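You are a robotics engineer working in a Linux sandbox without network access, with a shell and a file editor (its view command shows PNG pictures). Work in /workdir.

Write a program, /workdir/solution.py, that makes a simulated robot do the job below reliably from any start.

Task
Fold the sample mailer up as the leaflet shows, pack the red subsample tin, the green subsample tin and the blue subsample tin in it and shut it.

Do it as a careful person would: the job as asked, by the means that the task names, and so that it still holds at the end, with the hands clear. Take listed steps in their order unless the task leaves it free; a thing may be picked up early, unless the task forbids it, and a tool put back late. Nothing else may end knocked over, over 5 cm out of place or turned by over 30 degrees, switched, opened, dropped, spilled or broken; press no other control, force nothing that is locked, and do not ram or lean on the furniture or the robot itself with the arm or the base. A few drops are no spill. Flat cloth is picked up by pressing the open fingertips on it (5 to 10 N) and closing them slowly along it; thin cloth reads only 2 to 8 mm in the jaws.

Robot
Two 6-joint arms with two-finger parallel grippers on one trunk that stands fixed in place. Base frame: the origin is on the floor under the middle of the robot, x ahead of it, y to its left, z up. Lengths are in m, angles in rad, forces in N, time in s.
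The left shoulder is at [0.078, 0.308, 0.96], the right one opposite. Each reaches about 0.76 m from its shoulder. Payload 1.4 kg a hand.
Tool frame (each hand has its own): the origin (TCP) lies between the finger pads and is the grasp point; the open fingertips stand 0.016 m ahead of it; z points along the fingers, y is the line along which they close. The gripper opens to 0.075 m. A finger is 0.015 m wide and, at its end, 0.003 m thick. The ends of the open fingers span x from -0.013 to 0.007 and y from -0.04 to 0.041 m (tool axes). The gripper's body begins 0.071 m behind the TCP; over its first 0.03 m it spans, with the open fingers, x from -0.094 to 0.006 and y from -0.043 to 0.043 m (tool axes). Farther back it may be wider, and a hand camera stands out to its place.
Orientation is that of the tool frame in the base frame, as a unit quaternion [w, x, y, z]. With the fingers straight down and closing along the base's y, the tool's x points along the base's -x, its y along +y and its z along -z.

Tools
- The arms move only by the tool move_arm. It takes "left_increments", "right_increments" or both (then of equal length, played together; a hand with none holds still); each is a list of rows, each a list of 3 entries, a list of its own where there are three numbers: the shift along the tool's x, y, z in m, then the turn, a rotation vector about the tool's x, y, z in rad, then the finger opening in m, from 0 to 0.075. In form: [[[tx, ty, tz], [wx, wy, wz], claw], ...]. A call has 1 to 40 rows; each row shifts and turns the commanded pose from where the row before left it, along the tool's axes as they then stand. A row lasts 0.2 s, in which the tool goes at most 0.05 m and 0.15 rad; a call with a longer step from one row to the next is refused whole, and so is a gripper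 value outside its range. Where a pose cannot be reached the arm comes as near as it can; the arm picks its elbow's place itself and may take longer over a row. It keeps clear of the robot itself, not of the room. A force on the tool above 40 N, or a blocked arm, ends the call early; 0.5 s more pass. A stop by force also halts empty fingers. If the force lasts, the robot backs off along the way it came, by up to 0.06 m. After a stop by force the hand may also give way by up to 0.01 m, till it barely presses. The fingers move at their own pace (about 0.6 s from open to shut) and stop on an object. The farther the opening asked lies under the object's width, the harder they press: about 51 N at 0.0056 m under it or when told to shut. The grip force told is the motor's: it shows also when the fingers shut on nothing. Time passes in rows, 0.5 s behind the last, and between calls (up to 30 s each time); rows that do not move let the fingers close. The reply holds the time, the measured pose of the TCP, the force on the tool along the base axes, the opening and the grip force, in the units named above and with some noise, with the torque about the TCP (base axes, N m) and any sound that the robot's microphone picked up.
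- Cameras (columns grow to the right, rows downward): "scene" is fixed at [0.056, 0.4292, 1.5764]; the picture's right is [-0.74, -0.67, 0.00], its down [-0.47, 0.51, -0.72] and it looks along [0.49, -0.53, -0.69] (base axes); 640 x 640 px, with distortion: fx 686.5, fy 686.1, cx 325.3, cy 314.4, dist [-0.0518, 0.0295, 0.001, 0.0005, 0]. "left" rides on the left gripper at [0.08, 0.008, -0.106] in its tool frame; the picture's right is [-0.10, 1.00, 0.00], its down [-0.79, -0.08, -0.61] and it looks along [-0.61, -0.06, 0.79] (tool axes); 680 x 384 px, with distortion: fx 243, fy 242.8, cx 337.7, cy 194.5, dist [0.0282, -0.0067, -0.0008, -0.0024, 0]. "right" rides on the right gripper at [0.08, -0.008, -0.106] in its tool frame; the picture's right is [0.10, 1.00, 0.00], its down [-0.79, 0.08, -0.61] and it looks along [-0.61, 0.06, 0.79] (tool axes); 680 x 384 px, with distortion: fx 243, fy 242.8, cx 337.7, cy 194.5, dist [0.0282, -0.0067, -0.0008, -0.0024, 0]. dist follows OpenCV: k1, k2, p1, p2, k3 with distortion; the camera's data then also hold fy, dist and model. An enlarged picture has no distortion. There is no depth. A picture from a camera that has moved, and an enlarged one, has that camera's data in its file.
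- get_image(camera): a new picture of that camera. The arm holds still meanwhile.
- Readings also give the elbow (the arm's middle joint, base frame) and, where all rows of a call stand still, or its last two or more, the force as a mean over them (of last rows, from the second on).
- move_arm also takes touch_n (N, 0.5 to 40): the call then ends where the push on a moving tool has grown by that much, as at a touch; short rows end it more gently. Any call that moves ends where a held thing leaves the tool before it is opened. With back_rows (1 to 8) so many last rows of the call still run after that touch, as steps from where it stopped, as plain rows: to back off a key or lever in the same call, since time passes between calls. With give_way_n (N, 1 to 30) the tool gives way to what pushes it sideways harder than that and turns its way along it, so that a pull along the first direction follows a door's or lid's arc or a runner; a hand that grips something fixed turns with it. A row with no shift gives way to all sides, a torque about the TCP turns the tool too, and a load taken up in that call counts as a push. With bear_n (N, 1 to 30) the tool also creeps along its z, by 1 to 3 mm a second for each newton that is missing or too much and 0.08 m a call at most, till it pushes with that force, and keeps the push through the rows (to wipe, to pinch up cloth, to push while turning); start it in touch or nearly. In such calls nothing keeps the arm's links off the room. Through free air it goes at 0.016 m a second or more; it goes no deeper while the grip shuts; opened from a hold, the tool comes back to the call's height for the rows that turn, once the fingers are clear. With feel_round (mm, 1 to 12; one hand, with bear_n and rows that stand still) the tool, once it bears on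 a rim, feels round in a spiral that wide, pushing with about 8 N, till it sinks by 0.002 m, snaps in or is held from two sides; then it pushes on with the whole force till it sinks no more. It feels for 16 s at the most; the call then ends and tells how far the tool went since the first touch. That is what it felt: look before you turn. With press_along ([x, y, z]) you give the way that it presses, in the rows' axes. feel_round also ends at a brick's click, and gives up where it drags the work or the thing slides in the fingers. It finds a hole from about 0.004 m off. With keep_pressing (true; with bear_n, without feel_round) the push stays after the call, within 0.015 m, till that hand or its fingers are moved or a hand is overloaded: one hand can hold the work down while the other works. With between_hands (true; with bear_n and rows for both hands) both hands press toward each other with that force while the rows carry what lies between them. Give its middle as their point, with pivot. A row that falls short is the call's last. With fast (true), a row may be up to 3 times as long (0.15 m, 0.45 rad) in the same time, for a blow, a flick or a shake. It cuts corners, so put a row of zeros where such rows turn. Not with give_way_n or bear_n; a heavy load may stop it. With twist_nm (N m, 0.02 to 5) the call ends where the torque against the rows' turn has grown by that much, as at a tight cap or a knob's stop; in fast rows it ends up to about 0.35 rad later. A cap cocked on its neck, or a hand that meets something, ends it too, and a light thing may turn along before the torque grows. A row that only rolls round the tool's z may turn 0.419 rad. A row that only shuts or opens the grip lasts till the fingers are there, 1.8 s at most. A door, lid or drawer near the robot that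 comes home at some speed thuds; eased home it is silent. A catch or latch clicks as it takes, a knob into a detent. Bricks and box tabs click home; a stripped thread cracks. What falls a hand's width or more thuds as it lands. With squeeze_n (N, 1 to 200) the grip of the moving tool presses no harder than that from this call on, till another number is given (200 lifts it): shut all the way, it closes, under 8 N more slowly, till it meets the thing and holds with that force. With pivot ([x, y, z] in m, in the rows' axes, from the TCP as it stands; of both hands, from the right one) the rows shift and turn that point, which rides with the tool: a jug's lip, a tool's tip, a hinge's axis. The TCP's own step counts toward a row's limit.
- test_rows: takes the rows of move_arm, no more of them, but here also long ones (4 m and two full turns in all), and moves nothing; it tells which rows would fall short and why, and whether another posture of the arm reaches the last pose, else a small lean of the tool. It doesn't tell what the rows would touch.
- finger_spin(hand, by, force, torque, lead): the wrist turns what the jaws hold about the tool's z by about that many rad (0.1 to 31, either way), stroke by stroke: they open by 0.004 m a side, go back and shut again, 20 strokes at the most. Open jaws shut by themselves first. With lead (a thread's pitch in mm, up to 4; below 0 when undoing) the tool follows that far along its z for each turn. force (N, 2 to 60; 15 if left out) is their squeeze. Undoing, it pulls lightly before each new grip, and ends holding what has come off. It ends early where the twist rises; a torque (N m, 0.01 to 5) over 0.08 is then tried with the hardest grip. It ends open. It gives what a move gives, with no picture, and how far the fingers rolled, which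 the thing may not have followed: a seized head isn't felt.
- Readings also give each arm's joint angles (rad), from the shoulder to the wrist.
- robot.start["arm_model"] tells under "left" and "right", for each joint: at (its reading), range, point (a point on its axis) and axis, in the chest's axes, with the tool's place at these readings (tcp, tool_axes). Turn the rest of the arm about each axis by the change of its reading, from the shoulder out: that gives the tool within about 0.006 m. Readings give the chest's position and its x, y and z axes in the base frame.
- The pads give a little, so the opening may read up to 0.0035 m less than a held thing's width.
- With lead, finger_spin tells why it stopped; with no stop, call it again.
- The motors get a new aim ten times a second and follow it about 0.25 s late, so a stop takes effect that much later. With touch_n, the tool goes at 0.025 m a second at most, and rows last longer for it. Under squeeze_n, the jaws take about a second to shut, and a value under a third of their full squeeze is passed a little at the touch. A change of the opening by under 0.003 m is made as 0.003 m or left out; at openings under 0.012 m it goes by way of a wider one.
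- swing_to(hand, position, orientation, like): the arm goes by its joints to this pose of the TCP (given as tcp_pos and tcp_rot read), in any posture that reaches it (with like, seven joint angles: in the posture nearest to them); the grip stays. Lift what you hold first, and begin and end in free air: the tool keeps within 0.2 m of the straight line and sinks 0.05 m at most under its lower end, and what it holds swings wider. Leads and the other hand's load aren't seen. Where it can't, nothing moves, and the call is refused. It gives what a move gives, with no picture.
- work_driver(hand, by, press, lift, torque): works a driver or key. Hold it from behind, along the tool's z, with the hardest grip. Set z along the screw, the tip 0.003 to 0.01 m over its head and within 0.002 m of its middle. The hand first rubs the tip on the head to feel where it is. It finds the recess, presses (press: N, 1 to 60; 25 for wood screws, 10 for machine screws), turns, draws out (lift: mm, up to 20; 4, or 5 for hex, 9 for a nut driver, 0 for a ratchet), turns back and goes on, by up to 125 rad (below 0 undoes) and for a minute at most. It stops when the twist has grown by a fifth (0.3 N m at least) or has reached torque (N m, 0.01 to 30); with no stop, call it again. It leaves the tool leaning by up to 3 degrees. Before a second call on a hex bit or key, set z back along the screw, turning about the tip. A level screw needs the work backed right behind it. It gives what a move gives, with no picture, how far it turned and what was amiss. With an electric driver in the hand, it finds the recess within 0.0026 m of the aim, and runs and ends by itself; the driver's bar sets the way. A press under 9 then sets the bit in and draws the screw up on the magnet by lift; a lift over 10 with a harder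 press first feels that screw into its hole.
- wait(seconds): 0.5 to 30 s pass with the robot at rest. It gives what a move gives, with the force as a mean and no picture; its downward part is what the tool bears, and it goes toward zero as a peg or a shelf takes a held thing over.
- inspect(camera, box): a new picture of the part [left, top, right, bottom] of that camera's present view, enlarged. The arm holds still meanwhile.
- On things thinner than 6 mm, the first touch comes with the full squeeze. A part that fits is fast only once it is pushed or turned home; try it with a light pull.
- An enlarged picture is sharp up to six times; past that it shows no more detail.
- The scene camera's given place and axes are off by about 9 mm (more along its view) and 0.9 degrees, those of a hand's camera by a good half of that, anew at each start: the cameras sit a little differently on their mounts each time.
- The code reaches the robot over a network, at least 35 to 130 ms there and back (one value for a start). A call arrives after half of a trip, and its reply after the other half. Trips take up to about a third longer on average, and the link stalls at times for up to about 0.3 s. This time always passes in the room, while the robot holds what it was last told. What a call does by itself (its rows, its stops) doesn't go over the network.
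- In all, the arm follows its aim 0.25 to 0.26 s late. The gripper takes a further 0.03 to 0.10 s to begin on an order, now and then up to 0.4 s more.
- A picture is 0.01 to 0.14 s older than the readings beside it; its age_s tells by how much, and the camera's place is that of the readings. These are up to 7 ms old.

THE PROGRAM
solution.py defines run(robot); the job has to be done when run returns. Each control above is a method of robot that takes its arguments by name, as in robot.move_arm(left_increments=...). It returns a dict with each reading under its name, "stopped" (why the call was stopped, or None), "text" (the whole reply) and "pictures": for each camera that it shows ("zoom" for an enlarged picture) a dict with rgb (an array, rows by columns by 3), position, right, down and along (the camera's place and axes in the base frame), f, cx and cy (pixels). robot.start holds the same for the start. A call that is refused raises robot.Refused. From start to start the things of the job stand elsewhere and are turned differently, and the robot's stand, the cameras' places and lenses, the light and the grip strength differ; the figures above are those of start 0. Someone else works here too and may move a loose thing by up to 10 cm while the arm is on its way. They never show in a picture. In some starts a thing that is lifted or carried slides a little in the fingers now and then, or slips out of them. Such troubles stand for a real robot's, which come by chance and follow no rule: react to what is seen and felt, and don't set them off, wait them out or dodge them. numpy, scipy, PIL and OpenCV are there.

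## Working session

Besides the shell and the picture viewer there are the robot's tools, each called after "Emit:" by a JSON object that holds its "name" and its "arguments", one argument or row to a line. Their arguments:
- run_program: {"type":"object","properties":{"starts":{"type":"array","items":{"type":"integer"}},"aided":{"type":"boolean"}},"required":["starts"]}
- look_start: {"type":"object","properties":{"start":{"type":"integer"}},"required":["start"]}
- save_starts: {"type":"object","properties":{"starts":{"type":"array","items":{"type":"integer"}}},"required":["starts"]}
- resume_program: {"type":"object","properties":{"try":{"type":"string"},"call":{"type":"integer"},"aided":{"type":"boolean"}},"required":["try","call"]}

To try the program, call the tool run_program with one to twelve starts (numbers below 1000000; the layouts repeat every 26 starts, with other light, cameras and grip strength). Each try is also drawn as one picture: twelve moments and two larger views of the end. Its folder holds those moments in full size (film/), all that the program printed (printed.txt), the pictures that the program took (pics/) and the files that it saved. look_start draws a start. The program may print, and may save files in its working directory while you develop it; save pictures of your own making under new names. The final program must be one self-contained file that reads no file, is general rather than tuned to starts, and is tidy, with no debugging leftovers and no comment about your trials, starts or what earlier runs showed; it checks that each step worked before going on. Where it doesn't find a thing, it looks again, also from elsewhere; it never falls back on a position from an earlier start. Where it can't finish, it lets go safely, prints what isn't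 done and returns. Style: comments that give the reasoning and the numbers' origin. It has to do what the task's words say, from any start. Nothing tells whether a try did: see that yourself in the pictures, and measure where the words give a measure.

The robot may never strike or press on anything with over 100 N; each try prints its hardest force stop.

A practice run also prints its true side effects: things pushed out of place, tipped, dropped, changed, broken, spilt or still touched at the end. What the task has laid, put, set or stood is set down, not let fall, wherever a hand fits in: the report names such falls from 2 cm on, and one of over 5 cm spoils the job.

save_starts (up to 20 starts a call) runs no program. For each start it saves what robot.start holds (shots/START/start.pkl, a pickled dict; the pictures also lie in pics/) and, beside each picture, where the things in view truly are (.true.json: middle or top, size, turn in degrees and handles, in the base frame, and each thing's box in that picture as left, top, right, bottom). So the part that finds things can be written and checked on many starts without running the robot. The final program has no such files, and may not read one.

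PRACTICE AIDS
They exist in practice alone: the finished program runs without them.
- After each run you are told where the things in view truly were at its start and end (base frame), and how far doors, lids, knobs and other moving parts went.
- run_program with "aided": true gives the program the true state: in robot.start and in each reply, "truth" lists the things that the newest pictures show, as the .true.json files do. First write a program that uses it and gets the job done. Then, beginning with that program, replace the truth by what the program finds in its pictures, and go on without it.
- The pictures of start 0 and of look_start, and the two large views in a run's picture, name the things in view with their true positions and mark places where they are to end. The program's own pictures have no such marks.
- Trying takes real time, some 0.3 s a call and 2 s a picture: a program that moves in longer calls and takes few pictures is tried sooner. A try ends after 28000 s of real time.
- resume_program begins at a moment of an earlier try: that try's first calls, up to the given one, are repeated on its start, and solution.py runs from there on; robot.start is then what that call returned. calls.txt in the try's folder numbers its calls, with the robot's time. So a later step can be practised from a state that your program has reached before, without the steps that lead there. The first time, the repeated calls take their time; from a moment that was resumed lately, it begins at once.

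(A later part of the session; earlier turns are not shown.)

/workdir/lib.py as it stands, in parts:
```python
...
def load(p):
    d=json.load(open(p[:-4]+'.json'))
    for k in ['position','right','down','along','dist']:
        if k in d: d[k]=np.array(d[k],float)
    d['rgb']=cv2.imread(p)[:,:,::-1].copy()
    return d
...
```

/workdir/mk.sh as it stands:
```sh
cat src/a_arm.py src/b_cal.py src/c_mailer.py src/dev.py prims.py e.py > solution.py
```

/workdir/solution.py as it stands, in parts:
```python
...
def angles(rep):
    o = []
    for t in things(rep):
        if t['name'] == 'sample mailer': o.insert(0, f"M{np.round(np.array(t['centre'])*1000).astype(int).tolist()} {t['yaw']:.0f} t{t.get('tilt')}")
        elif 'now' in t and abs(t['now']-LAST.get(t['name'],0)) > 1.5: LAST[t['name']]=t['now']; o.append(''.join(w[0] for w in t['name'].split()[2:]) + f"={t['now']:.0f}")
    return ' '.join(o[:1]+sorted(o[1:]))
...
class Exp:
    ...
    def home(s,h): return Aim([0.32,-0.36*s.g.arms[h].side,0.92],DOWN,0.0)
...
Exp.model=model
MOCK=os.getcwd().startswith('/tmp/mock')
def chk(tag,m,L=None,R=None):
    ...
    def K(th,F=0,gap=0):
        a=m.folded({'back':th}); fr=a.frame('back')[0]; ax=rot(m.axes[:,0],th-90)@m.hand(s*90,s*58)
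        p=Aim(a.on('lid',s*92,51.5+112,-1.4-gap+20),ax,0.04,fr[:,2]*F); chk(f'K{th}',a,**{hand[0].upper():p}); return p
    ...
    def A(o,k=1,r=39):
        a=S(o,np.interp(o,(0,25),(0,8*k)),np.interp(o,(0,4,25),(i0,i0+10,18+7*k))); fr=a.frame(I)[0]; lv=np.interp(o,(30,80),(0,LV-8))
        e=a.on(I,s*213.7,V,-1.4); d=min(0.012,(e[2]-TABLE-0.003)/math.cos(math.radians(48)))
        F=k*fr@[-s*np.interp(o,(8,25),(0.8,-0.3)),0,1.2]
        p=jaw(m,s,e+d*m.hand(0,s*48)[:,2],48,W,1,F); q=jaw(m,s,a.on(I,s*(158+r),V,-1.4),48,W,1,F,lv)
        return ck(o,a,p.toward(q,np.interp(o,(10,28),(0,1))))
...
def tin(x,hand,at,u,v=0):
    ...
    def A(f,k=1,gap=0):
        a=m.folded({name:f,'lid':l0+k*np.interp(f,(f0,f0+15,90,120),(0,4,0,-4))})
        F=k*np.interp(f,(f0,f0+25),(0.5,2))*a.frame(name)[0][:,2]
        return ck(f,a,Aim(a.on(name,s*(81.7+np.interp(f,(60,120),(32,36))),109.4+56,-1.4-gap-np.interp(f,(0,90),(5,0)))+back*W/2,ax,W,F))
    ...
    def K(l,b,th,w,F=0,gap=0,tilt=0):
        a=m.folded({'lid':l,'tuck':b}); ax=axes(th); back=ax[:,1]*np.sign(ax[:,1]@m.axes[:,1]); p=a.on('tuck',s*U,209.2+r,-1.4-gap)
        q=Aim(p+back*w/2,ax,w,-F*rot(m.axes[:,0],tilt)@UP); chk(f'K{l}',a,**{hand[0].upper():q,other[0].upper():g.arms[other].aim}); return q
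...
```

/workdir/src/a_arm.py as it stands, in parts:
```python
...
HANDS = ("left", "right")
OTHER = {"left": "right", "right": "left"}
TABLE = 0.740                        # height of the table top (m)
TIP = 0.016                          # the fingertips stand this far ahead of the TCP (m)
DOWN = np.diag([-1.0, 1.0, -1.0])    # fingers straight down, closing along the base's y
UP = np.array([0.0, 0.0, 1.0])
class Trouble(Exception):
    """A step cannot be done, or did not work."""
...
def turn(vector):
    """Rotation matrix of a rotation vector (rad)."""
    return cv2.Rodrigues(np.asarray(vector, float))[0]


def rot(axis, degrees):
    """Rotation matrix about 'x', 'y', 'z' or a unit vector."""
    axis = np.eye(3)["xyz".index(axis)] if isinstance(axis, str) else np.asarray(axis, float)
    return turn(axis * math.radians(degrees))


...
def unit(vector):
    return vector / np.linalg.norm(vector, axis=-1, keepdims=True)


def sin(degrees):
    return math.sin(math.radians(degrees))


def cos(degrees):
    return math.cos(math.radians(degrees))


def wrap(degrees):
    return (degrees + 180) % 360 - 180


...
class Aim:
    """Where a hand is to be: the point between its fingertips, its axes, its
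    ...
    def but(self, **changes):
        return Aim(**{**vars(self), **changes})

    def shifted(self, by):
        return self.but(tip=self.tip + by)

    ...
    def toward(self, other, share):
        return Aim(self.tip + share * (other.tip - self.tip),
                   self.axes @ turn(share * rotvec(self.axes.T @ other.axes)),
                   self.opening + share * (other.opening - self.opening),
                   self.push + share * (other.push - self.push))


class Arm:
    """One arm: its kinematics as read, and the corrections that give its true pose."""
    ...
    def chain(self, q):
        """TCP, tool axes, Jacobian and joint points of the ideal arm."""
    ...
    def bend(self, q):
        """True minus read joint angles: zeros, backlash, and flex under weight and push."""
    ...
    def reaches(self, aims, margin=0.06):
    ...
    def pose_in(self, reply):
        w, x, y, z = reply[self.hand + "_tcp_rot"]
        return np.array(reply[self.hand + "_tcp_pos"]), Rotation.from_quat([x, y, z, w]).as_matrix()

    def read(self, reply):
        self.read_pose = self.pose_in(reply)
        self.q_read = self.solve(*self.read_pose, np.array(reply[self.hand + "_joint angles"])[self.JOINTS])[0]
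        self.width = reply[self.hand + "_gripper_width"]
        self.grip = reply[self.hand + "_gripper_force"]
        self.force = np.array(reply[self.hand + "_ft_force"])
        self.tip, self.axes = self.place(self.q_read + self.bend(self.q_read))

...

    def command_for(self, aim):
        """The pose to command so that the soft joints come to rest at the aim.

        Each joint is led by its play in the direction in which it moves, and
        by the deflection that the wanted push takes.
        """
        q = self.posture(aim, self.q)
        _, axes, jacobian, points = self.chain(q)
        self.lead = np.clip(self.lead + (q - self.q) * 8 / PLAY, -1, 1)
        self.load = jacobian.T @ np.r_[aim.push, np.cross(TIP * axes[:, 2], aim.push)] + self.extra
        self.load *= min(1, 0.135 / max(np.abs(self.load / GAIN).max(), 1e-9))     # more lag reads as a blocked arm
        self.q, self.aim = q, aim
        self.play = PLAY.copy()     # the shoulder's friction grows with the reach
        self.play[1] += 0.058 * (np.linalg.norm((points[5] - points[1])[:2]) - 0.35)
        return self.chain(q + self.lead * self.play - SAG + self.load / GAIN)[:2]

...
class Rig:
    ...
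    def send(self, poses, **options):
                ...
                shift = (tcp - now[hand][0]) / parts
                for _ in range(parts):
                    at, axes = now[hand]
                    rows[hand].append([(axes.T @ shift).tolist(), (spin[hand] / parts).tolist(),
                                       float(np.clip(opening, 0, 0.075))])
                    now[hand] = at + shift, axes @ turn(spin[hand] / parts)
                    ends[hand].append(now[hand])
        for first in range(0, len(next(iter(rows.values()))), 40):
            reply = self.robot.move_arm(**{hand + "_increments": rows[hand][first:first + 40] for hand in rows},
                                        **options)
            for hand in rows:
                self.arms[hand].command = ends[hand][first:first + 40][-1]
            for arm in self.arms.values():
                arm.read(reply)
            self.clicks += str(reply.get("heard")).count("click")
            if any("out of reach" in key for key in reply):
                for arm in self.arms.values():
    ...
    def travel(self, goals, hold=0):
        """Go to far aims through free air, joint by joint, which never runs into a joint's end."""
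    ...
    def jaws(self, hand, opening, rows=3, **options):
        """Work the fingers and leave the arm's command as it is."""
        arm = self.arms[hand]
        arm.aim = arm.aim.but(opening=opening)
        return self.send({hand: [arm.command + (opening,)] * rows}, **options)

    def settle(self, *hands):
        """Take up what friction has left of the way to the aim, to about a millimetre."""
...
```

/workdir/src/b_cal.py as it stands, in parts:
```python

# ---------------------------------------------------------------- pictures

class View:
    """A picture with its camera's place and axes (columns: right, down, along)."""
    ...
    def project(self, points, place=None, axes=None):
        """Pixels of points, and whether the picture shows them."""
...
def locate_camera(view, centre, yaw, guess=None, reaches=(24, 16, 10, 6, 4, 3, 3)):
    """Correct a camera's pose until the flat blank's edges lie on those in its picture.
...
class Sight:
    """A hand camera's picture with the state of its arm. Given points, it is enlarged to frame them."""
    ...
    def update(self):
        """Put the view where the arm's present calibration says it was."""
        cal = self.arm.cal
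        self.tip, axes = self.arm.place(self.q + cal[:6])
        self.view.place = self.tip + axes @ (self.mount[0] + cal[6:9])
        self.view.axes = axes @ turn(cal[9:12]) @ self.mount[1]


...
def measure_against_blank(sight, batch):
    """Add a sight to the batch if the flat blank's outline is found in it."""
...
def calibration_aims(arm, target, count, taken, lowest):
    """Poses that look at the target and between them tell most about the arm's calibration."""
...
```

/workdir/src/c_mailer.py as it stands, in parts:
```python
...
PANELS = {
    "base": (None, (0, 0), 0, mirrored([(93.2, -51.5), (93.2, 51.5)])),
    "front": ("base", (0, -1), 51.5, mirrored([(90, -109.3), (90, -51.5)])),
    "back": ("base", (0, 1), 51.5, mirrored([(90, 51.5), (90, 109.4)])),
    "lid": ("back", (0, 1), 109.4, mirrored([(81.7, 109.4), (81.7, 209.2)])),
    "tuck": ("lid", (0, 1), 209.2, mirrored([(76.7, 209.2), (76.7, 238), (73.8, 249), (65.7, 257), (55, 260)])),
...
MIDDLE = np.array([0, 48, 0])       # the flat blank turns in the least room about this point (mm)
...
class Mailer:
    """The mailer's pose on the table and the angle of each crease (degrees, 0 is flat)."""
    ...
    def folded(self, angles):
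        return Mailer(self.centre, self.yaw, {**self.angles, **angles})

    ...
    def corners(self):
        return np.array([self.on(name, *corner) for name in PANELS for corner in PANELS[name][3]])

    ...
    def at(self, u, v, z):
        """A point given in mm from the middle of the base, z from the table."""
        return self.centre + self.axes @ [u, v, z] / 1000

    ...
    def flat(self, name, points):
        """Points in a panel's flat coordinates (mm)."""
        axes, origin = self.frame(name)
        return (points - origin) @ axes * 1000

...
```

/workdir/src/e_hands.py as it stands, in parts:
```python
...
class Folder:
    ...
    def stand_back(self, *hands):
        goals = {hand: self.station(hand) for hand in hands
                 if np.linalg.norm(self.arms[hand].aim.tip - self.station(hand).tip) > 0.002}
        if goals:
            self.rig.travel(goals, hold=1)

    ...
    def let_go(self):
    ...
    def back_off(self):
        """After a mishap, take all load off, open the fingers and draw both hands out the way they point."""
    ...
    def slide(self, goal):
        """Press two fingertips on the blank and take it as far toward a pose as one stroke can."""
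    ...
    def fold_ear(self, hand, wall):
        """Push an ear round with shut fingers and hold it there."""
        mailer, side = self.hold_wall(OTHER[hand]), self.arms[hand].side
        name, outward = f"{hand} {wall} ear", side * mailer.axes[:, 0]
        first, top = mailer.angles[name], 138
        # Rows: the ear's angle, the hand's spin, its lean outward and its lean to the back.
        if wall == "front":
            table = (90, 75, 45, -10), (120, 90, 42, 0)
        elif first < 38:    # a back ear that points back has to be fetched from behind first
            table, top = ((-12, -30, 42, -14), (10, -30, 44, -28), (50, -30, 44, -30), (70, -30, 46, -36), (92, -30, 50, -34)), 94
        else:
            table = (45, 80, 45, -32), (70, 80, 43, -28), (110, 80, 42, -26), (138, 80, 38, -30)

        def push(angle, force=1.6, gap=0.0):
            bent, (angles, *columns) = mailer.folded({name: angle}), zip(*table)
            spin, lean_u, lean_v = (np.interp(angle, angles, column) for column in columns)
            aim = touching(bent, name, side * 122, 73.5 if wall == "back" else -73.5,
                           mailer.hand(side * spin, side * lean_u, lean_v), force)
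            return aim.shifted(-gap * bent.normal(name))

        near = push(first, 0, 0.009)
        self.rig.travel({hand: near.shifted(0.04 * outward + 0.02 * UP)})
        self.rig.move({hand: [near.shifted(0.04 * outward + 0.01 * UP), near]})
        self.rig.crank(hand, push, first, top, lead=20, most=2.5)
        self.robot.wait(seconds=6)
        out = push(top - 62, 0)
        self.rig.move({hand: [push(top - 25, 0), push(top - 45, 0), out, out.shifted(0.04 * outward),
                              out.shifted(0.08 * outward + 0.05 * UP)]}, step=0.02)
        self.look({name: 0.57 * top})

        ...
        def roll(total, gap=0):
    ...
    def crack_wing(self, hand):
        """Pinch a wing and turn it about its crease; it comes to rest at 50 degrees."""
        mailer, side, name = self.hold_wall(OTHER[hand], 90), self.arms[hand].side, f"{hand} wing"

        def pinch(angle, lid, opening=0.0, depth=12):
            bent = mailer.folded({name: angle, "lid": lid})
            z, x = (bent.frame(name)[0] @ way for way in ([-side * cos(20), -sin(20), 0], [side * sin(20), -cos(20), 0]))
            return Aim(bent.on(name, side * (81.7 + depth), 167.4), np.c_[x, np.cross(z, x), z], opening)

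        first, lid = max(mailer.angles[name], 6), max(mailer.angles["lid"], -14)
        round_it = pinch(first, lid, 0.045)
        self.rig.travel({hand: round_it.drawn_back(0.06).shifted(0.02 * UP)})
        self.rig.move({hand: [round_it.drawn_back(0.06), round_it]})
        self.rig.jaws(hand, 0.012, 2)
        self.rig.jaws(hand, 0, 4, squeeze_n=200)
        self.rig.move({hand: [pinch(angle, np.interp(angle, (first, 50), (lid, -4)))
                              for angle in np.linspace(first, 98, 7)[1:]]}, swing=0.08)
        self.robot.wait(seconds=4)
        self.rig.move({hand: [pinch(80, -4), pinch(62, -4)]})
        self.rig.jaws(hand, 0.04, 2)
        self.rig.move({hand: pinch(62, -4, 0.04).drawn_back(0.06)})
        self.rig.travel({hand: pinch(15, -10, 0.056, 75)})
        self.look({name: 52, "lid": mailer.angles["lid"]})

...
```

```bash
cd /workdir && cat > src/f_job.py <<'EOF'


# ---------------------------------------------------------------- the job

TIN_RADIUS = 0.021
SLOTS = (-45, 0, 45)        # where the tins stand along the box (mm)


def in_work_room(home, point):
    """Whether a tin at this point would be in the way of the flat blank or of a hand working low beside it."""
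    u, v, _ = home.flat("base", point)
    return abs(u) < 175 and v < 295 or abs(u) < 345 and v < 115


class Job(Folder):
    def __init__(self, robot):
        super().__init__(robot)
        self.edge = None        # x of the table's front edge
        self.tins = {}          # colour: where it stands
        self.batches = []       # calibration pictures
        self.tuned = False

    # -- finding things

    def survey(self):
        """Find the blank, calibrate the arms roughly against it, and choose where to fold it."""
        self.stand_back(*HANDS)
        sights = [Sight(self.robot, arm) for arm in self.arms.values()]
        self.mailer = self.find_blank([sight.view for sight in sights])
        self.calibrate(4)
        sights += self.batches[-1]["sights"]
        self.edge = self.find_edge([sight.view for sight in sights])
        self.tins = self.find_tins([sight.view for sight in sights])
        # The arms work best on a mailer 0.41 m out. Its base has to lie on the table, though, and the
        # blank within the strip along the table's edge in which it was found, since that is clear.
        self.home = Mailer([np.clip(0.41, self.edge + 0.056, self.edge + 0.122), -0.03, TABLE], -96)

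    def calibrate(self, count):
        batch = dict(centre=self.mailer.centre, yaw=self.mailer.yaw, sights=[])
        for hand, arm in self.arms.items():
            taken = [sight.q for past in self.batches for sight in past["sights"] if sight.arm is arm]
            self.rig.travel({OTHER[hand]: Aim([0.32, 0.36 * arm.side, 0.92], DOWN, 0.0)})
            for aim in calibration_aims(arm, self.mailer.at(*MIDDLE), count, taken, 0.06):
                self.rig.travel({hand: aim}, hold=1)
                measure_against_blank(Sight(self.robot, arm), batch)
        self.batches.append(batch)
        calibrate(self.arms, self.batches)
        self.mailer = Mailer(batch["centre"], batch["yaw"])
        self.stand_back(*HANDS)

    def tune(self):
        self.calibrate(6)
        self.tuned = True

    # -- setting out

    def way_home(self):
        """The poses through which the blank is slid. A long turn is made near the table's edge, clear of the leaflet."""
        if abs(wrap(self.home.yaw - self.mailer.yaw)) < 25:
            return [self.home]
        middle = np.r_[self.edge + 0.15, self.home.at(*MIDDLE)[1:]]
        ends = [Mailer(middle - rot("z", yaw) @ MIDDLE / 1000, yaw) for yaw in (self.mailer.yaw, self.home.yaw)]
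        return ends[int(np.linalg.norm(self.mailer.at(*MIDDLE) - middle) < 0.03):] + [self.home]

    def at_home(self, within=0.008, degrees=3):
        return (np.linalg.norm(self.mailer.centre - self.home.centre) < within
                and abs(wrap(self.mailer.yaw - self.home.yaw)) < degrees)

    def slide_home(self):
        self.slide(self.way_home()[0])
        self.look()

    def in_the_way(self, point):
        poses = [self.mailer] + self.way_home()
        swept = np.concatenate([a.toward(b, share).corners() for a, b in zip(poses, poses[1:])
                                for share in np.linspace(0, 1, 12)])
        hull = cv2.convexHull((swept[:, :2] * 1000).astype(np.float32))
        return in_work_room(self.home, point) or cv2.pointPolygonTest(hull, tuple(point[:2] * 1000), True) > -36

    # -- tins

    def hand_for(self, point):
        return "left" if point[1] > self.home.centre[1] else "right"

    def tin_grip(self, hand, point):
        """The aim that grips a tin, leaning toward the shoulder no more than the reach asks for, and that lean."""
        arm = self.arms[hand]
        bearing = math.degrees(math.atan2(*(point - arm.foot)[1::-1]))
        for lean in range(6, 47, 4):        # at more than 46 degrees the camera would meet the table
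            axes = rot("z", bearing) @ rot("y", -lean) @ DOWN
            grip = Aim(np.r_[point[:2], TABLE + 0.01] + 0.003 * axes[:, 2], axes, 0.072)
            if arm.reaches([grip.shifted(0.04 * UP), grip]):
                return grip, lean
        return None, 90

    def pick_tin(self, colour):
        """Grip a tin. It may have been moved, so the hand looks again from just above it."""
        for _ in range(4):
            point = self.tins[colour]
            hand = self.hand_for(point)
            arm, (grip, lean) = self.arms[hand], self.tin_grip(hand, point)
            if grip is None:
                raise Trouble(f"the {colour} tin stands out of reach")
            self.stand_back(OTHER[hand])
            self.rig.travel({hand: grip.shifted(0.04 * UP)})
            self.rig.settle(hand)
            self.tins[colour] = self.find_tin_again(colour, hand)
            if np.linalg.norm(self.tins[colour] - point) < 0.012:
                break
        else:
            raise Trouble(f"the {colour} tin does not stay where it was seen")
        grip = grip.shifted(self.tins[colour] - point)
        self.rig.move({hand: [grip.shifted(0.025 * UP), grip]}, step=0.015)
        self.rig.settle(hand)
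        self.rig.jaws(hand, 0.046, 1)
        self.rig.jaws(hand, 0, 4, squeeze_n=30)
        if not 0.036 < arm.width < 0.045:
            raise Trouble(f"the {colour} tin is not in the fingers")
        return hand, grip.but(opening=0), lean

    def spare_spot(self, colour):
        """The nearest bare spot of the table that is out of the way and in easy reach."""
        point = self.tins[colour]
        hand = self.hand_for(point)
        spots = [np.array([x, y, TABLE]) for x in np.arange(self.edge + 0.06, 0.66, 0.02)
                 for y in np.arange(-0.52, 0.37, 0.02)]
        for spot in sorted(spots, key=lambda spot: np.linalg.norm(spot - point)):
            if (self.hand_for(spot) == hand and np.linalg.norm((spot - self.arms[hand].foot)[:2]) < 0.57
                    and all(np.linalg.norm(spot - tin) > 0.085 for other, tin in self.tins.items() if other != colour)
                    and not any(self.in_the_way(spot + [dx, dy, 0]) for dx in (-0.01, 0.01) for dy in (-0.01, 0.01))
                    and self.is_bare(spot)):
                return spot
        raise Trouble(f"there is no room to put the {colour} tin aside")

    def well_placed(self, colour):
        point = self.tins[colour]
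        return not self.in_the_way(point) and self.tin_grip(self.hand_for(point), point)[1] <= 26

    def put_aside(self, colour):
        hand, grip, lean = self.pick_tin(colour)
        arm, point, spot = self.arms[hand], self.tins[colour], self.spare_spot(colour)
        bearings = [math.degrees(math.atan2(*(place - arm.foot)[1::-1])) for place in (point, spot)]
        down = Aim(grip.tip + spot - point, rot("z", bearings[1] - bearings[0]) @ grip.axes, 0)
        self.rig.move({hand: [grip.shifted(0.028 * UP), down.shifted(0.028 * UP)]})
        self.rig.move({hand: [down.shifted(0.008 * UP), down]}, step=0.005)
        self.rig.jaws(hand, 0.06, 2, squeeze_n=200)
        self.rig.move({hand: down.but(opening=0.065).shifted(0.045 * UP)})
        self.tins[colour] = spot
        self.tins[colour] = self.find_tin_again(colour, hand)
        self.stand_back(hand)

    def packed(self, colour):
        u, v, _ = self.mailer.flat("base", self.tins[colour])
        return abs(u) < 70 and abs(v) < 36

    def pack(self, colour):
        """Set a tin down in the box, in the free slot farthest from the hand."""
        if self.holder:
            self.let_go()
            self.look()
        point = self.tins[colour]
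        if self.tin_grip(self.hand_for(point), point)[1] > 26:
            self.put_aside(colour)
        hand, grip, lean = self.pick_tin(colour)
        mailer, side = self.look(stay=[hand]), self.arms[hand].side
        inside = [mailer.flat("base", self.tins[other])[0] for other in self.tins if self.packed(other)]
        slot = max(SLOTS[::-side], key=lambda u: min([abs(u - other) for other in inside] + [43]))
        axes = mailer.hand(side * 90, side * lean)

        def over(u, v, z, opening=0.0):
            return Aim(mailer.at(u, v, z + 10) + 0.003 * axes[:, 2], axes, opening)

        self.rig.move({hand: [grip.shifted(0.025 * UP), over(side * 190, -25, 25), over(side * 190, -25, 85),
                              over(slot, -10, 74)]})
        self.rig.move({hand: over(slot, -4, 45)})
        self.rig.settle(hand)
        self.rig.move({hand: [over(slot, 0, 12), over(slot, 0, 3.5)]}, step=0.012)
        self.rig.jaws(hand, 0.047, 2, squeeze_n=200)
        self.rig.move({hand: [over(slot, 0, 30, 0.047), over(slot, -10, 74, 0.047), over(side * 190, -25, 95, 0.05)]})
        self.tins[colour] = mailer.at(slot, 0, 0)
        self.look()
        self.tins[colour] = self.find_tin_again(colour, hand)

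    # -- the whole job

    def stages(self):
        """Per stage its steps: what is to be done, whether it is, and the move that does it."""
        def past(name, degrees):
            return lambda: self.mailer.angles[name] >= degrees

        def step(what, done, move, *arguments):
            return what, done, lambda: move(*arguments)

        def tipped(hand):
            return lambda: self.mailer.rolled(hand) >= 7

        def side_steps(hand):
            def rolled():
                return hand in self.latched
            return [step("stand the back wall up", lambda: self.latched or past("back", 85)(), self.poke_back, hand),
                    step(f"raise the {hand} side wall", lambda: rolled() or past(f"{hand} outer", 38)(), self.raise_side, hand),
                    step(f"roll the {hand} inner wall down till it clicks", rolled, self.roll_side, hand)]

        def wing_steps(hand):
            return [step(f"crease the {hand} wing", past(f"{hand} wing", 40), self.crack_wing, hand),
                    step(f"fold the {hand} wing in", past(f"{hand} wing", 91), self.fold_wing, hand)]

        def ear_steps(hand):
            return [step(f"fold the {hand} {wall} ear in", past(f"{hand} {wall} ear", 68), self.fold_ear, hand, wall)
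                    for wall in ("back", "front")]

        def aside_steps():
            return [step(f"put the {colour} tin aside", lambda colour=colour: self.well_placed(colour), self.put_aside, colour)
                    for colour in COLOURS]

        return [
            [step("find the mailer and the tins", lambda: self.edge is not None, self.survey)],
            aside_steps() + [step("slide the blank within reach", self.at_home, self.slide_home),
                             step("calibrate the arms", lambda: self.tuned, self.tune)],
            [step(f"crease the {hand} side flap", tipped(hand), self.pry_side, hand) for hand in HANDS],
            [step("crease the front wall", past("front", 4), self.pry_front),
             step("crease the back wall", past("back", 20), self.crack_back),
             step("raise the front wall", past("front", 40), self.raise_front),
             step("raise the back wall", past("back", 78), self.raise_back)],
            ear_steps("right"), ear_steps("left"), side_steps("left"), side_steps("right"),
            [step("open the lid wide", lambda: self.mailer.angles["lid"] < -10, self.bend_lid_back, "right")],
            [step(f"pack the {colour} tin", lambda colour=colour: self.packed(colour), self.pack, colour)
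             for colour in COLOURS],
            wing_steps("right"), wing_steps("left"),
            [step("fold the tuck flap", past("tuck", 40), self.crack_tuck, "left"),
             step("shut the lid", past("lid", 85), self.shut)]]

    def work_through(self, steps):
        """Do the first step that is not done, and look again, till all are done."""
        tries = {}
        while True:
            what, _, move = next((step for step in steps if not step[1]()), (None,) * 3)
            if what is None:
                return
            tries[what] = tries.get(what, 0) + 1
            if tries[what] > 5:
                raise Trouble(f"cannot {what}")
            self.attempt(what, move)

    def attempt(self, what, move):
        try:
            move()
        except Trouble:
            self.back_off()
            self.look()
EOF
cat > src/d_see.py <<'EOF'


COLOURS = ("red", "green", "blue")
EOF
cat > src/dev.py <<'EOF'


import pickle, json, os, glob, time, traceback
MOCK=os.getcwd().startswith('/tmp/mock')
def log(*a):
    with open('log.txt','a') as f: print(*a,file=f)
def things(rep):
    t=rep.get('truth') or []
    return t if isinstance(t, list) else t['things']
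SHORT={'fw':'front','bw':'back','l':'lid','tf':'tuck'}
for _h in HANDS: SHORT.update({_h[0]+k:_h+' '+v for k,v in dict(fe='front ear',be='back ear',ow='outer',wt='top',iw='inner',lw='wing').items()})
LONG={v:k for k,v in SHORT.items()}
def truth_mailer(ts):
    T={t['name']:t for t in ts}
    if 'sample mailer' not in T: return None
    t=T['sample mailer']; c=np.array(t['centre']); yaw=t['yaw']; ys=[]
    for n,x in T.items():
        if n.endswith(('outer wall','front wall','back wall')):
            a=x['axis']; ys.append(math.degrees(math.atan2(a[1],a[0])))
    if ys: yaw=yaw+np.clip(np.mean([(y-yaw+45)%90-45 for y in ys]),-.5,.5)
    c[2]=TABLE
    return c,yaw,t.get('tilt') or 0
def truth_angles(ts): return {SHORT[''.join(w[0] for w in t['name'].split()[2:])]:t['now'] for t in ts if 'now' in t and t['name'].startswith('sample mailer')}
class Counter:
    def __init__(s,robot,n=0): s._r=robot; s.n=n; s.start=robot.start; s.Refused=robot.Refused; s.shots=[]; s.pics=0; s.last=robot.start
    def __getattr__(s,name):
        f=getattr(s._r,name)
        def call(**kw):
            s.n+=1; r=s.last=f(**kw)
            if name in('inspect','get_image'): s.shots=s.shots[-1:]+[r]; s.pics+=1
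            if r.get('heard'): log('  SOUND',s.n,str(r['heard'])[:60])
            if r.get('stopped'): log('  STOP',s.n,r['stopped'][:70])
            for key in r:
                if not key.startswith(("left","right","stopped","text","time","chest","heard","truth","pictures","arm_model")): log("  KEY",s.n,key[:60],str(r[key])[:100])
            return r
        return call
class Halt(Exception): pass
EDGES=[.385,.34,.29,.29,.24,.29,.335,.29,.29,.34,.29,.29,.24,.24,.34,.29,.29,.39,.29,.29,.245,.295,.24,.24,.34,.34]
_sight_take=Sight.take
def _take(self,reply,name,past=False):
    _sight_take(self,reply,name,past); self.view.index=getattr(Counter,'now',None) and Counter.now.pics-1; self.view.truth=things(reply)
Sight.take=_take
class Dev(Job):
    STRICT=True; VISION=False
    def setup(s):
        s.data=[]; s.shift=(np.zeros(3),np.zeros(3),0.0); s.stage=0; s.what=''; s.said={}; s.saves=0
        ts=things(s.robot.start); s.n=s.layout=None
        if ts:
            c=truth_mailer(ts)[0]
            s.layout=min(range(26),key=lambda n:np.linalg.norm(np.array(json.load(open(f'/workdir/shots/{n}/pics/000_scene.true.json'))['things'][0]['centre'])-c))
            tins=[np.array(t['centre']) for t in ts if 'tin' in t['name']]; s.true_tins={c:np.r_[p[:2],TABLE] for c,p in zip(COLOURS,tins)}
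    def mine(s,p): a,b,d=s.shift; return rot('z',d)@(np.array(p)-a)+b
    def true_now(s,views,guess):
        ts=[t for v in views for t in v.truth]; tm=truth_mailer(ts); ang=truth_angles(ts)
        m=Mailer(s.mine(tm[0]),tm[1]+s.shift[2],{**guess.angles,**ang}) if tm else guess.folded(ang)
        if 'back' not in ang and 'lid' in ang:
            t=next(t for t in ts if t['name']=='sample mailer lid'); p=m.flat('base',s.mine(t['pivot']))
            ang['back']=math.degrees(math.atan2(p[2],p[1]-51.5)); m=m.folded(ang)
        return m,ang,tm
    def record(s,kind,views,**kw):
        if MOCK: return
        s.data.append(dict(kind=kind,what=s.what,call=s.robot.n,views=[(v.index,v.place,v.axes) for v in views],holder=s.holder,latched=set(s.latched),**kw)); pickle.dump(s.data,open('data.pkl','wb'))
    def measure(s,views,guess,expected):
        if MOCK: s.robot._r.state=guess; return guess
        m,ang,tm=s.true_now(views,guess); pack=lambda m:(m.centre,m.yaw,m.angles)
        s.record('look',views,guess=pack(guess),expected=expected,truth=pack(m),seen=list(ang),posed=tm is not None,tilt=tm and tm[2])
        d=s.home.flat('base',m.centre); ch={k:v for k,v in ang.items() if abs(v-s.said.get(k,0))>2.5 or k in expected}; s.said.update(ch)
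        log(f"   {s.robot.n} M{d[0]:.0f},{d[1]:.0f},{wrap(m.yaw-s.home.yaw):.0f}"+(f" t{tm[2]}" if tm and tm[2] else '' if tm else '?'),' '.join(f'{LONG[k]}={v:.0f}' for k,v in ch.items()),*[LONG[k]+'?' for k in expected if k not in ang])
        return m
    def find_blank(s,views):
        c,yaw,_=truth_mailer([t for v in views for t in v.truth]); s.record('blank',views,truth=(c,yaw)); return Mailer(c,yaw)
    def calibrate(s,count):
        if MOCK:
            for hand,arm in s.arms.items():
                s.rig.travel({OTHER[hand]: Aim([0.32, 0.36 * arm.side, 0.92], DOWN, 0.0)})
                aims=calibration_aims(arm,s.mailer.at(*MIDDLE),count,[],0.06) if s.robot._r.full else []
                if s.robot._r.full and len(aims)<count: print('few aims',hand,len(aims))
                for aim in aims: s.rig.travel({hand:aim})
            s.batches.append(dict(sights=[])); s.stand_back(*HANDS); return
        super().calibrate(count); b=s.batches[-1]; tm=truth_mailer([t for x in b['sights'] for t in x.view.truth]); s.shift=(tm[0],b['centre'],wrap(b['yaw']-tm[1]))
        log('   cal',np.round((b['centre']-tm[0])[:2]*1000,1),round(s.shift[2],2),'miss',' '.join(f'{x.miss:.1f}' for x in b['sights']))
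        s.record('cal',[x.view for x in b['sights']],truth=(b['centre'],b['yaw']))
    def find_edge(s,views): return EDGES[s.layout]
    def find_tins(s,views):
        s.record('tins',views,truth={c:s.mine(p) for c,p in s.true_tins.items()}); return {c:s.mine(p) for c,p in s.true_tins.items()}
    def is_bare(s,spot): return True
    def find_tin_again(s,colour,hand):
        if MOCK: return s.tins[colour]
        v=Sight(s.robot,s.arms[hand]).view; ts=[t for t in v.truth if 'tin' in t['name']]
        others=[p for c,p in s.tins.items() if c!=colour]
        ts=[t for t in ts if all(np.linalg.norm((s.mine(t['centre'])-p)[:2])>0.02 for p in others)]
        if not ts: raise Trouble('tin not seen')
        t=min(ts,key=lambda t:np.linalg.norm(s.mine(t['centre'])-s.tins[colour])); p=np.r_[s.mine(t['centre'])[:2],TABLE]
        s.record('tin',[v],colour=colour,truth=s.mine(t['centre']),guess=s.tins[colour]); log('   tin',np.round((p-s.tins[colour])[:2]*1000),t['tilt'])
        return p
    def save(s):
        if MOCK: return ''
        s.saves+=1; d={k:v for k,v in vars(s).items() if k not in('robot','rig','arms','data','batches')}
        for k in('home','mailer'): d[k]=d[k] and (d[k].centre,d[k].yaw,d[k].angles)
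        d['batches']=[dict(b,sights=[{**{k:v for k,v in vars(x).items() if k not in('arm','view')},'hand':x.arm.hand} for x in b['sights']]) for b in s.batches]
        pickle.dump(dict(job=d,calls=s.robot.n,clicks=s.rig.clicks,start={k:v for k,v in s.robot.start.items()},arms={h:{**vars(A),'aim':vars(A.aim)} for h,A in s.arms.items()}) if s.saves==1 or 1 else 0,open(f'state_{s.robot.n}.pkl','wb'))
    def attempt(s,what,move):
        s.save(); s.what=what; log(f"{s.robot.n} {what}")
        if MOCK: print(what) if s.robot._r.verbose else None
        try: move()
        except Trouble as e:
            where=[f.name for f in traceback.extract_tb(e.__traceback__)][2:]
            log('  TROUBLE',s.robot.n,e,'/'.join(where))
            if MOCK: raise
            if s.STRICT:
                s.look(stay=HANDS); raise Halt
            s.back_off(); s.look()
    def go(s,last=99):
        t=time.time()
        try:
            for s.stage,steps in list(enumerate(s.stages()))[s.stage:last+1]: s.work_through(steps)
            s.save(); log('DONE')
        except Halt: pass
        except Trouble as e:
            log('GIVEN UP',e)
            if MOCK: raise
        log('calls',s.robot.n,'pics',s.robot.pics,'time',round(s.robot.last['time']),'real',round(time.time()-t))
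def begin(robot):
    Counter.now=Counter(robot); job=Dev(Counter.now); job.setup(); return job
def resume(robot,run,call=None):
    fs=glob.glob(f'/workdir/runs/{run}*/state_{call or "*"}.pkl')
    ds=(pickle.load(open(f,'rb')) for f in fs); here=np.r_[robot.start['left_tcp_pos'],robot.start['right_tcp_pos']]
    d=min(ds,key=lambda d:np.linalg.norm(np.r_[d['arms']['left']['read_pose'][0],d['arms']['right']['read_pose'][0]]-here))
    Counter.now=r=Counter(robot,d['calls']); r.start=d['start']; s=Dev(r); s.data=[]; vars(s).update(d['job']); s.rig.clicks=d['clicks']
    for k in('home','mailer'): setattr(s,k,getattr(s,k) and Mailer(*getattr(s,k)))
    for h,v in d['arms'].items(): vars(s.arms[h]).update(v); s.arms[h].aim=Aim(**v['aim'])
    for b in s.batches:
        for i,x in enumerate(b['sights']):
            y=b['sights'][i]=Sight.__new__(Sight); vars(y).update(x); y.arm=s.arms[x['hand']]; y.view=View(d['start']['pictures']['left'])
    return s
EOF
cat > e.py <<'EOF'
def run(robot):
    begin(robot).go()
EOF
echo 'cat src/a_arm.py src/b_cal.py src/c_mailer.py src/d_see.py src/e_hands.py src/f_job.py src/dev.py e.py > solution.py' > mk.sh
cat > geo.py <<'EOF'
# hand / link point clouds for offline clearance checks
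_HC={}
def hand_parts(opening):
    k=round(opening*500)
    if k not in _HC:
        w=k; P={}
        def box(x0,x1,y0,y1,b0,b1,d=7):
            g=np.array(np.meshgrid(*[np.linspace(a,b,max(2,int(abs(b-a)/d)+1)) for a,b in ((x0,x1),(y0,y1),(b0,b1))])).reshape(3,-1).T
            return g[np.isin(g[:,0],(x0,x1))|np.isin(g[:,1],(y0,y1))|np.isin(g[:,2],(b0,b1))]
        def fin(bs): return np.unique(np.concatenate([box(np.interp(b,(0,40,60),(-6,-40,-94)),6,s*w,s*(w+np.interp(b,(0,20,40,55),(2.5,7,12.5,22))),b,b,6) for b in bs for s in (1,-1)]),axis=0)
        P['tip']=fin(range(0,28,4)); P['fing']=fin(range(30,56,5))
        P['body']=np.r_[box(-94,6,-43,43,60,100,10),box(-94,6,-w-27,w+27,55,70,10)]
        P['cam']=np.r_[box(-10,80,-12,12,132,140,12),box(72,104,-20,20,118,150,10)]
        _HC[k]={n:p*[1,1,-1]/1000 for n,p in P.items()}
    return _HC[k]
def cyl(a,b,r,n=12):
    d=unit(b-a); e=unit(np.cross(d,[0.3,0.5,0.8])); f=np.cross(d,e); t=np.linspace(0,6.283,n,endpoint=False)
    ring=r*(np.outer(np.cos(t),e)+np.outer(np.sin(t),f))
    return np.concatenate([a+k*(b-a)+ring for k in np.linspace(0,1,2+int(np.linalg.norm(b-a)/0.018))])
def arm_cloud(arm,q,opening):
    tcp,ax,J,P=arm.chain(q); A=J[3:].T.copy(); c=P[4]+A[4]*((P[5]-P[4])@A[4]); A[4]=unit(c-P[4]); tip=tcp+TIP*ax[:,2]
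    o={k:tip+p@ax.T for k,p in hand_parts(opening).items()}
    o['link']=np.concatenate([cyl(c+0.036*A[4],c-0.076*A[4],0.032),cyl(P[3]-0.036*A[3],P[3]+0.036*A[3],0.032),cyl(c,c+ax[:,2]*0.09,0.031),cyl(P[3],P[3]+0.6*(P[2]-P[3]),0.035)])
    return o
_OUT={n:(np.array(PANELS[n][3],float),unit(np.roll(np.array(PANELS[n][3],float),-1,0)-np.array(PANELS[n][3],float))) for n in PANELS}
def pdist(m,name,p):
    f=m.flat(name,p); cs,al=_OUT[name]; keep=abs(f[:,2])<25
    if not keep.any(): return 25
    f=f[keep]; off=f[:,None,:2]-cs
    d=np.maximum(0,-(al[:,0]*off[...,1]-al[:,1]*off[...,0]).min(1)); return np.hypot(d,np.maximum(0,abs(f[:,2])-1.4)).min()
EOF
cat > mock.py <<'EOF'
"""python3 mock.py starts [opts]: v verbose, c clearances, f full calibration aims, x=..,y=..,w=.. home"""
import sys,pickle,json,os,copy,traceback
src=open('solution.py').read(); geo=open('geo.py').read(); os.makedirs('/tmp/mock',exist_ok=True); os.chdir('/tmp/mock'); G={}; exec(compile(src,'solution.py','exec'),G); exec(geo,G)
import numpy as np
from scipy.spatial.transform import Rotation as Rot
from scipy.spatial import cKDTree
opt=dict((a.split('=')+[1])[:2] for a in sys.argv[2:])
G['log']=lambda *a:None
class Mock:
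    class Refused(Exception): pass
    def __init__(s,n):
        s.start=pickle.load(open(f'/workdir/shots/{n}/start.pkl','rb')); s.verbose='v' in opt; s.full='f' in opt
        s.start['truth']=json.load(open(f'/workdir/shots/{n}/pics/000_scene.true.json'))['things']; s.start['pictures']['zoom']=s.start['pictures']['left']
        s.K={h:G['Arm'](s.start,h) for h in ('left','right')}; s.q={h:s.K[h].zero.copy() for h in s.K}; s.qc=copy.deepcopy(s.q)
        s.cmd={h:(np.array(s.start[h+'_tcp_pos']),s.K[h].read_pose[1]) for h in s.K}; s.rep=dict(s.start); s.n=0; s.t=0; s.rows=0
    def move_arm(s,**kw):
        s.n+=1; s.rep=dict(s.rep); name=[f.name for f in traceback.extract_stack()]
        for h in s.K:
            rows=kw.get(h+'_increments')
            if not rows: continue
            p,R=s.cmd[h]
            for t,w,g in rows:
                assert np.linalg.norm(t)<=0.05 and np.linalg.norm(w)<=0.15
                p=p+R@t; R=R@Rot.from_rotvec(w).as_matrix()
            s.q[h]=job.arms[h].q.copy()
            s.cmd[h]=(p,R); a,A=s.K[h].chain(s.q[h])[:2]
            s.rep[h+'_tcp_pos']=a.tolist(); s.rep[h+'_tcp_rot']=Rot.from_matrix(A).as_quat()[[3,0,1,2]].tolist(); s.rep[h+'_gripper_width']=0.041 if 'pick_tin' in name and g==0 else g
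            s.rep[h+'_joint angles']=np.insert(s.q[h],2,0).tolist(); n=len(rows)
        s.rep['heard']='click' if 'latch' in name else None
        s.t+=n*0.2+0.6; s.rep['time']=s.t; s.rows+=n
        return s.rep
    def wait(s,seconds): s.t+=seconds; return s.rep
    def inspect(s,camera,box): return s.rep
    def get_image(s,camera): return s.rep
found={}; LOW=[]; last={}
def note(key,val,txt):
    if key not in found or val<found[key][0]: found[key]=(val,txt)
_cf=G['Arm'].command_for; _fold=G['Mailer'].folded; _init=G['Aim'].__init__
def command_for(arm,aim):
    r=_cf(arm,aim); st=[f.name for f in traceback.extract_stack()]; fn=[n for n in st[st.index('attempt')+2:] if n not in('move','command_for','<lambda>','<dictcomp>')] if 'attempt' in st else ['?']
    where='/'.join(fn[-3:])+':'+arm.hand[0]
    if arm.leant>1: note((where,'lean'),-arm.leant,f'{arm.leant:.0f}')
    if 'c' in opt and job.mailer is not None:
        C=G['arm_cloud'](arm,arm.q+arm.bend(arm.q),aim.opening); al=np.concatenate(list(C.values())); last[arm.hand]=al[::2]
        if al[:,1].max()>0.42: note((where,'ymax'),-al[:,1].max(),f'{al[:,1].max():.3f}')
        sh=np.linalg.norm(np.maximum(0,np.c_[al[:,0]-0.125,al[:,2]-0.895,0.83-al[:,2]]),axis=1).min()*1000
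        if sh<20: note((where,'shelf'),sh,f'{sh:.0f}')
        if job.stage>=2 and job.stage!=9: LOW.append(job.home.flat('base',al[al[:,2]<0.74+0.026]))
        if len(last)==2:
            d=cKDTree(last['left']).query(last['right'],distance_upper_bound=0.03)[0].min()*1000
            if d<15: note((where,'LR'),d,f'{d:.0f}')
        if 'travel' in fn:
            m=TRUE.get('m') or job.mailer
            for n in G['PANELS']:
                d=G['pdist'](m,n,al)
                if d<10: note((where,n),d,f'{d:.0f}')
            z=(al[:,2].min()-0.74)*1000
            if z<26: note((where,'table'),z,f'{z:.0f}')
    return r
G['Arm'].command_for=command_for; TRUE={}
_look=G['Folder'].look
def look(s,expected=(),stay=()):
    TRUE['m']=s.mailer.folded(dict(expected)); r=_look(s,expected,stay); TRUE.clear(); return r
G['Folder'].look=look
_survey=G['Job'].survey
def survey(s):
    _survey(s); h=s.home
    s.home=G['Mailer']([float(opt.get('x',h.centre[0])),float(opt.get('y',h.centre[1])),0.74],float(opt.get('w',h.yaw)))
G['Job'].survey=survey
for n in (range(26) if sys.argv[1]=='all' else sys.argv[1].split(',')):
    m=Mock(int(n)); job=G['begin'](m); found.clear()
    try: job.go(int(opt.get('last',99))); print(n,'ok calls',job.robot.n,'time',round(m.t),'rows',m.rows,'pics',job.robot.pics)
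    except G['Trouble'] as e: print(n,job.what,':',e,[f.name for f in traceback.extract_tb(e.__traceback__)][5:])
    by={}
    for (w,k),(v,t) in found.items(): by.setdefault(w,[]).append(f'{k} {t}')
    for w,l in by.items(): print('   ',w,', '.join(l))
if LOW: pickle.dump(np.concatenate(LOW),open('/tmp/low.pkl','wb'))
EOF
sh mk.sh && time python3 mock.py 15 v
```

```text
find the mailer and the tins
put the red tin aside
slide the blank within reach
calibrate the arms
crease the left side flap
crease the right side flap
crease the front wall
crease the back wall
raise the front wall
raise the back wall
fold the right back ear in
fold the right back ear in
fold the right front ear in
fold the left back ear in
fold the left back ear in
fold the left front ear in
raise the left side wall
roll the left inner wall down till it clicks
raise the right side wall
roll the right inner wall down till it clicks
open the lid wide
pack the red tin
pack the green tin
pack the blue tin
crease the right wing
fold the right wing in
crease the left wing
fold the left wing in
fold the tuck flap
shut the lid
15 ok calls 493 time 799 rows 2419 pics 96
    put_aside:l lean 1
real	0m7.540s
user	0m6.882s
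sys	0m0.354s
```

```bash
cd /workdir && (python3 mock.py 15 c > /tmp/a.txt; python3 mock.py 4 c > /tmp/b.txt) & (cd /workdir; python3 mock.py 0 ; python3 mock.py 0 w=-90 ; python3 mock.py 0 w=-90 y=0) ; wait; cat /tmp/a.txt /tmp/b.txt
```

```text
0 ok calls 502 time 814 rows 2466 pics 96
    put_aside:l lean 8
    crack_back/press_down/travel:l lean 2
    crack_back/press_down:l lean 2
0 ok calls 502 time 817 rows 2480 pics 96
    put_aside:l lean 4
0 ok calls 502 time 815 rows 2474 pics 96
    put_aside:l lean 4
    shut:r lean 1
15 ok calls 493 time 799 rows 2419 pics 96
    put_aside:l lean 1
    raise_front:r shelf 10
    raise_front/crank:r LR 13
    fold_ear/travel:r right wing 9
    look/stand_back/travel:l tuck 9
    look/stand_back/travel:r tuck 4
4 ok calls 500 time 810 rows 2452 pics 96
    put_aside:l lean 3
    crack_back:r shelf 14
    raise_front/travel:r shelf 20
    raise_front:r shelf 0
    raise_front/crank:r shelf 0, LR 12
    raise_back:r lean 6
    fold_ear/hold_wall/travel:l shelf 7
    fold_ear/hold_wall:l shelf 8
    fold_ear/travel:r right wing 6
    roll_side/latch:l LR 15
    look/stand_back/travel:l tuck 8
    look/stand_back/travel:r tuck 4
```

```bash
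cd /workdir && cat > k.py <<'EOF'
import pickle,json,os,numpy as np
exec(''.join(open(f'/workdir/src/{n}.py').read() for n in ('a_arm','b_cal','c_mailer','d_see','e_hands','f_job','dev'))); exec(open('/workdir/geo.py').read())
def shot(n):
    st=pickle.load(open(f'/workdir/shots/{n}/start.pkl','rb')); st['truth']=json.load(open(f'/workdir/shots/{n}/pics/000_scene.true.json'))['things']; return st
EOF
python3 - <<'EOF'
exec(open('/workdir/k.py').read())
from scipy.optimize import least_squares
V={}
for n in (6,12):
    st=shot(n); c,yaw,_=truth_mailer(st['truth']); v=View(st['pictures']['scene']); x,_,cnt=locate_camera(v,c,yaw); v.place=v.place+x[:3]; v.axes=turn(x[3:])@v.axes; V[n]=v
for name,a,b in (('front right top',(392,487),(984-640,468)),('rear right top',(326,553),(858-640,540)),('front right bottom',(390,506),(982-640,488))):
    r=least_squares(lambda p:np.r_[V[6].project(p)[0]-a,V[12].project(p)[0]-b],[0.1,-0.4,0.9]); print(name,r.x.round(3),r.fun.round(1))
st=shot(6); print(np.round(Arm(st,'left').points,3))
EOF
```

```text
front right top [ 0.167 -0.428  0.837] [-1.2 -1.6  0.6  1.4]
rear right top [-0.077 -0.436  0.864] [-0.3 -0.3  0.1  0.3]
front right bottom [ 0.167 -0.425  0.776] [-1.2 -1.5  0.6  1.4]
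[[0.06  0.3   0.919]
 [0.075 0.313 0.96 ]
 [0.095 0.33  1.223]
 [0.284 0.493 1.186]
 [0.313 0.518 1.112]
 [0.283 0.492 1.077]]
```

```bash
cd /workdir && sed -i 's/al\[:,0\]-0.125,al\[:,2\]-0.895,0.83-al\[:,2\]/al[:,0]-0.165,al[:,2]-0.855,0.78-al[:,2]/' mock.py && (python3 mock.py 4 c x=0.375 > /tmp/a.txt; ) & (cd /workdir; sleep 1; python3 mock.py 4 c x=0.395 ) ; wait; cat /tmp/a.txt; python3 - <<'EOF'
import pickle,numpy as np
p=pickle.load(open('/tmp/low.pkl','rb'))
for s in (-1,1):
    print(s,[(v,int((s*p[(p[:,1]>=v)&(p[:,1]<v+25),0]).max(initial=0))) for v in range(-175,300,25)])
EOF
```

```text
4 put the green tin aside : the left hand cannot reach [0.6   0.14  0.792] ['put_aside', 'move', 'command_for', 'command_for', 'posture']
    put_aside:l lean 11
4 ok calls 500 time 810 rows 2452 pics 96
    put_aside:l lean 8
    crack_back:r shelf 18
    raise_front/travel:r shelf 10
    raise_front:r shelf 0
    raise_front/crank:r shelf 0, LR 12
    raise_back:r shelf 14, lean 3
    fold_ear/hold_wall/travel:l shelf 8
    fold_ear/hold_wall:l shelf 7
    fold_ear/travel:r right wing 7
    roll_side/latch:l LR 15
    look/stand_back/travel:l tuck 8
    look/stand_back/travel:r tuck 4
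    crack_wing:r shelf 19
-1 [(-175, 0), (-150, 0), (-125, 76), (-100, 130), (-75, 147), (-50, 232), (-25, 301), (0, 302), (25, 284), (50, 284), (75, 284), (100, 61), (125, 0), (150, 0), (175, 0), (200, 0), (225, 0), (250, 0), (275, 0)]
1 [(-175, 38), (-150, 74), (-125, 74), (-100, 131), (-75, 147), (-50, 232), (-25, 300), (0, 302), (25, 284), (50, 284), (75, 284), (100, 0), (125, 0), (150, 0), (175, 0), (200, 0), (225, 0), (250, 0), (275, 0)]
```

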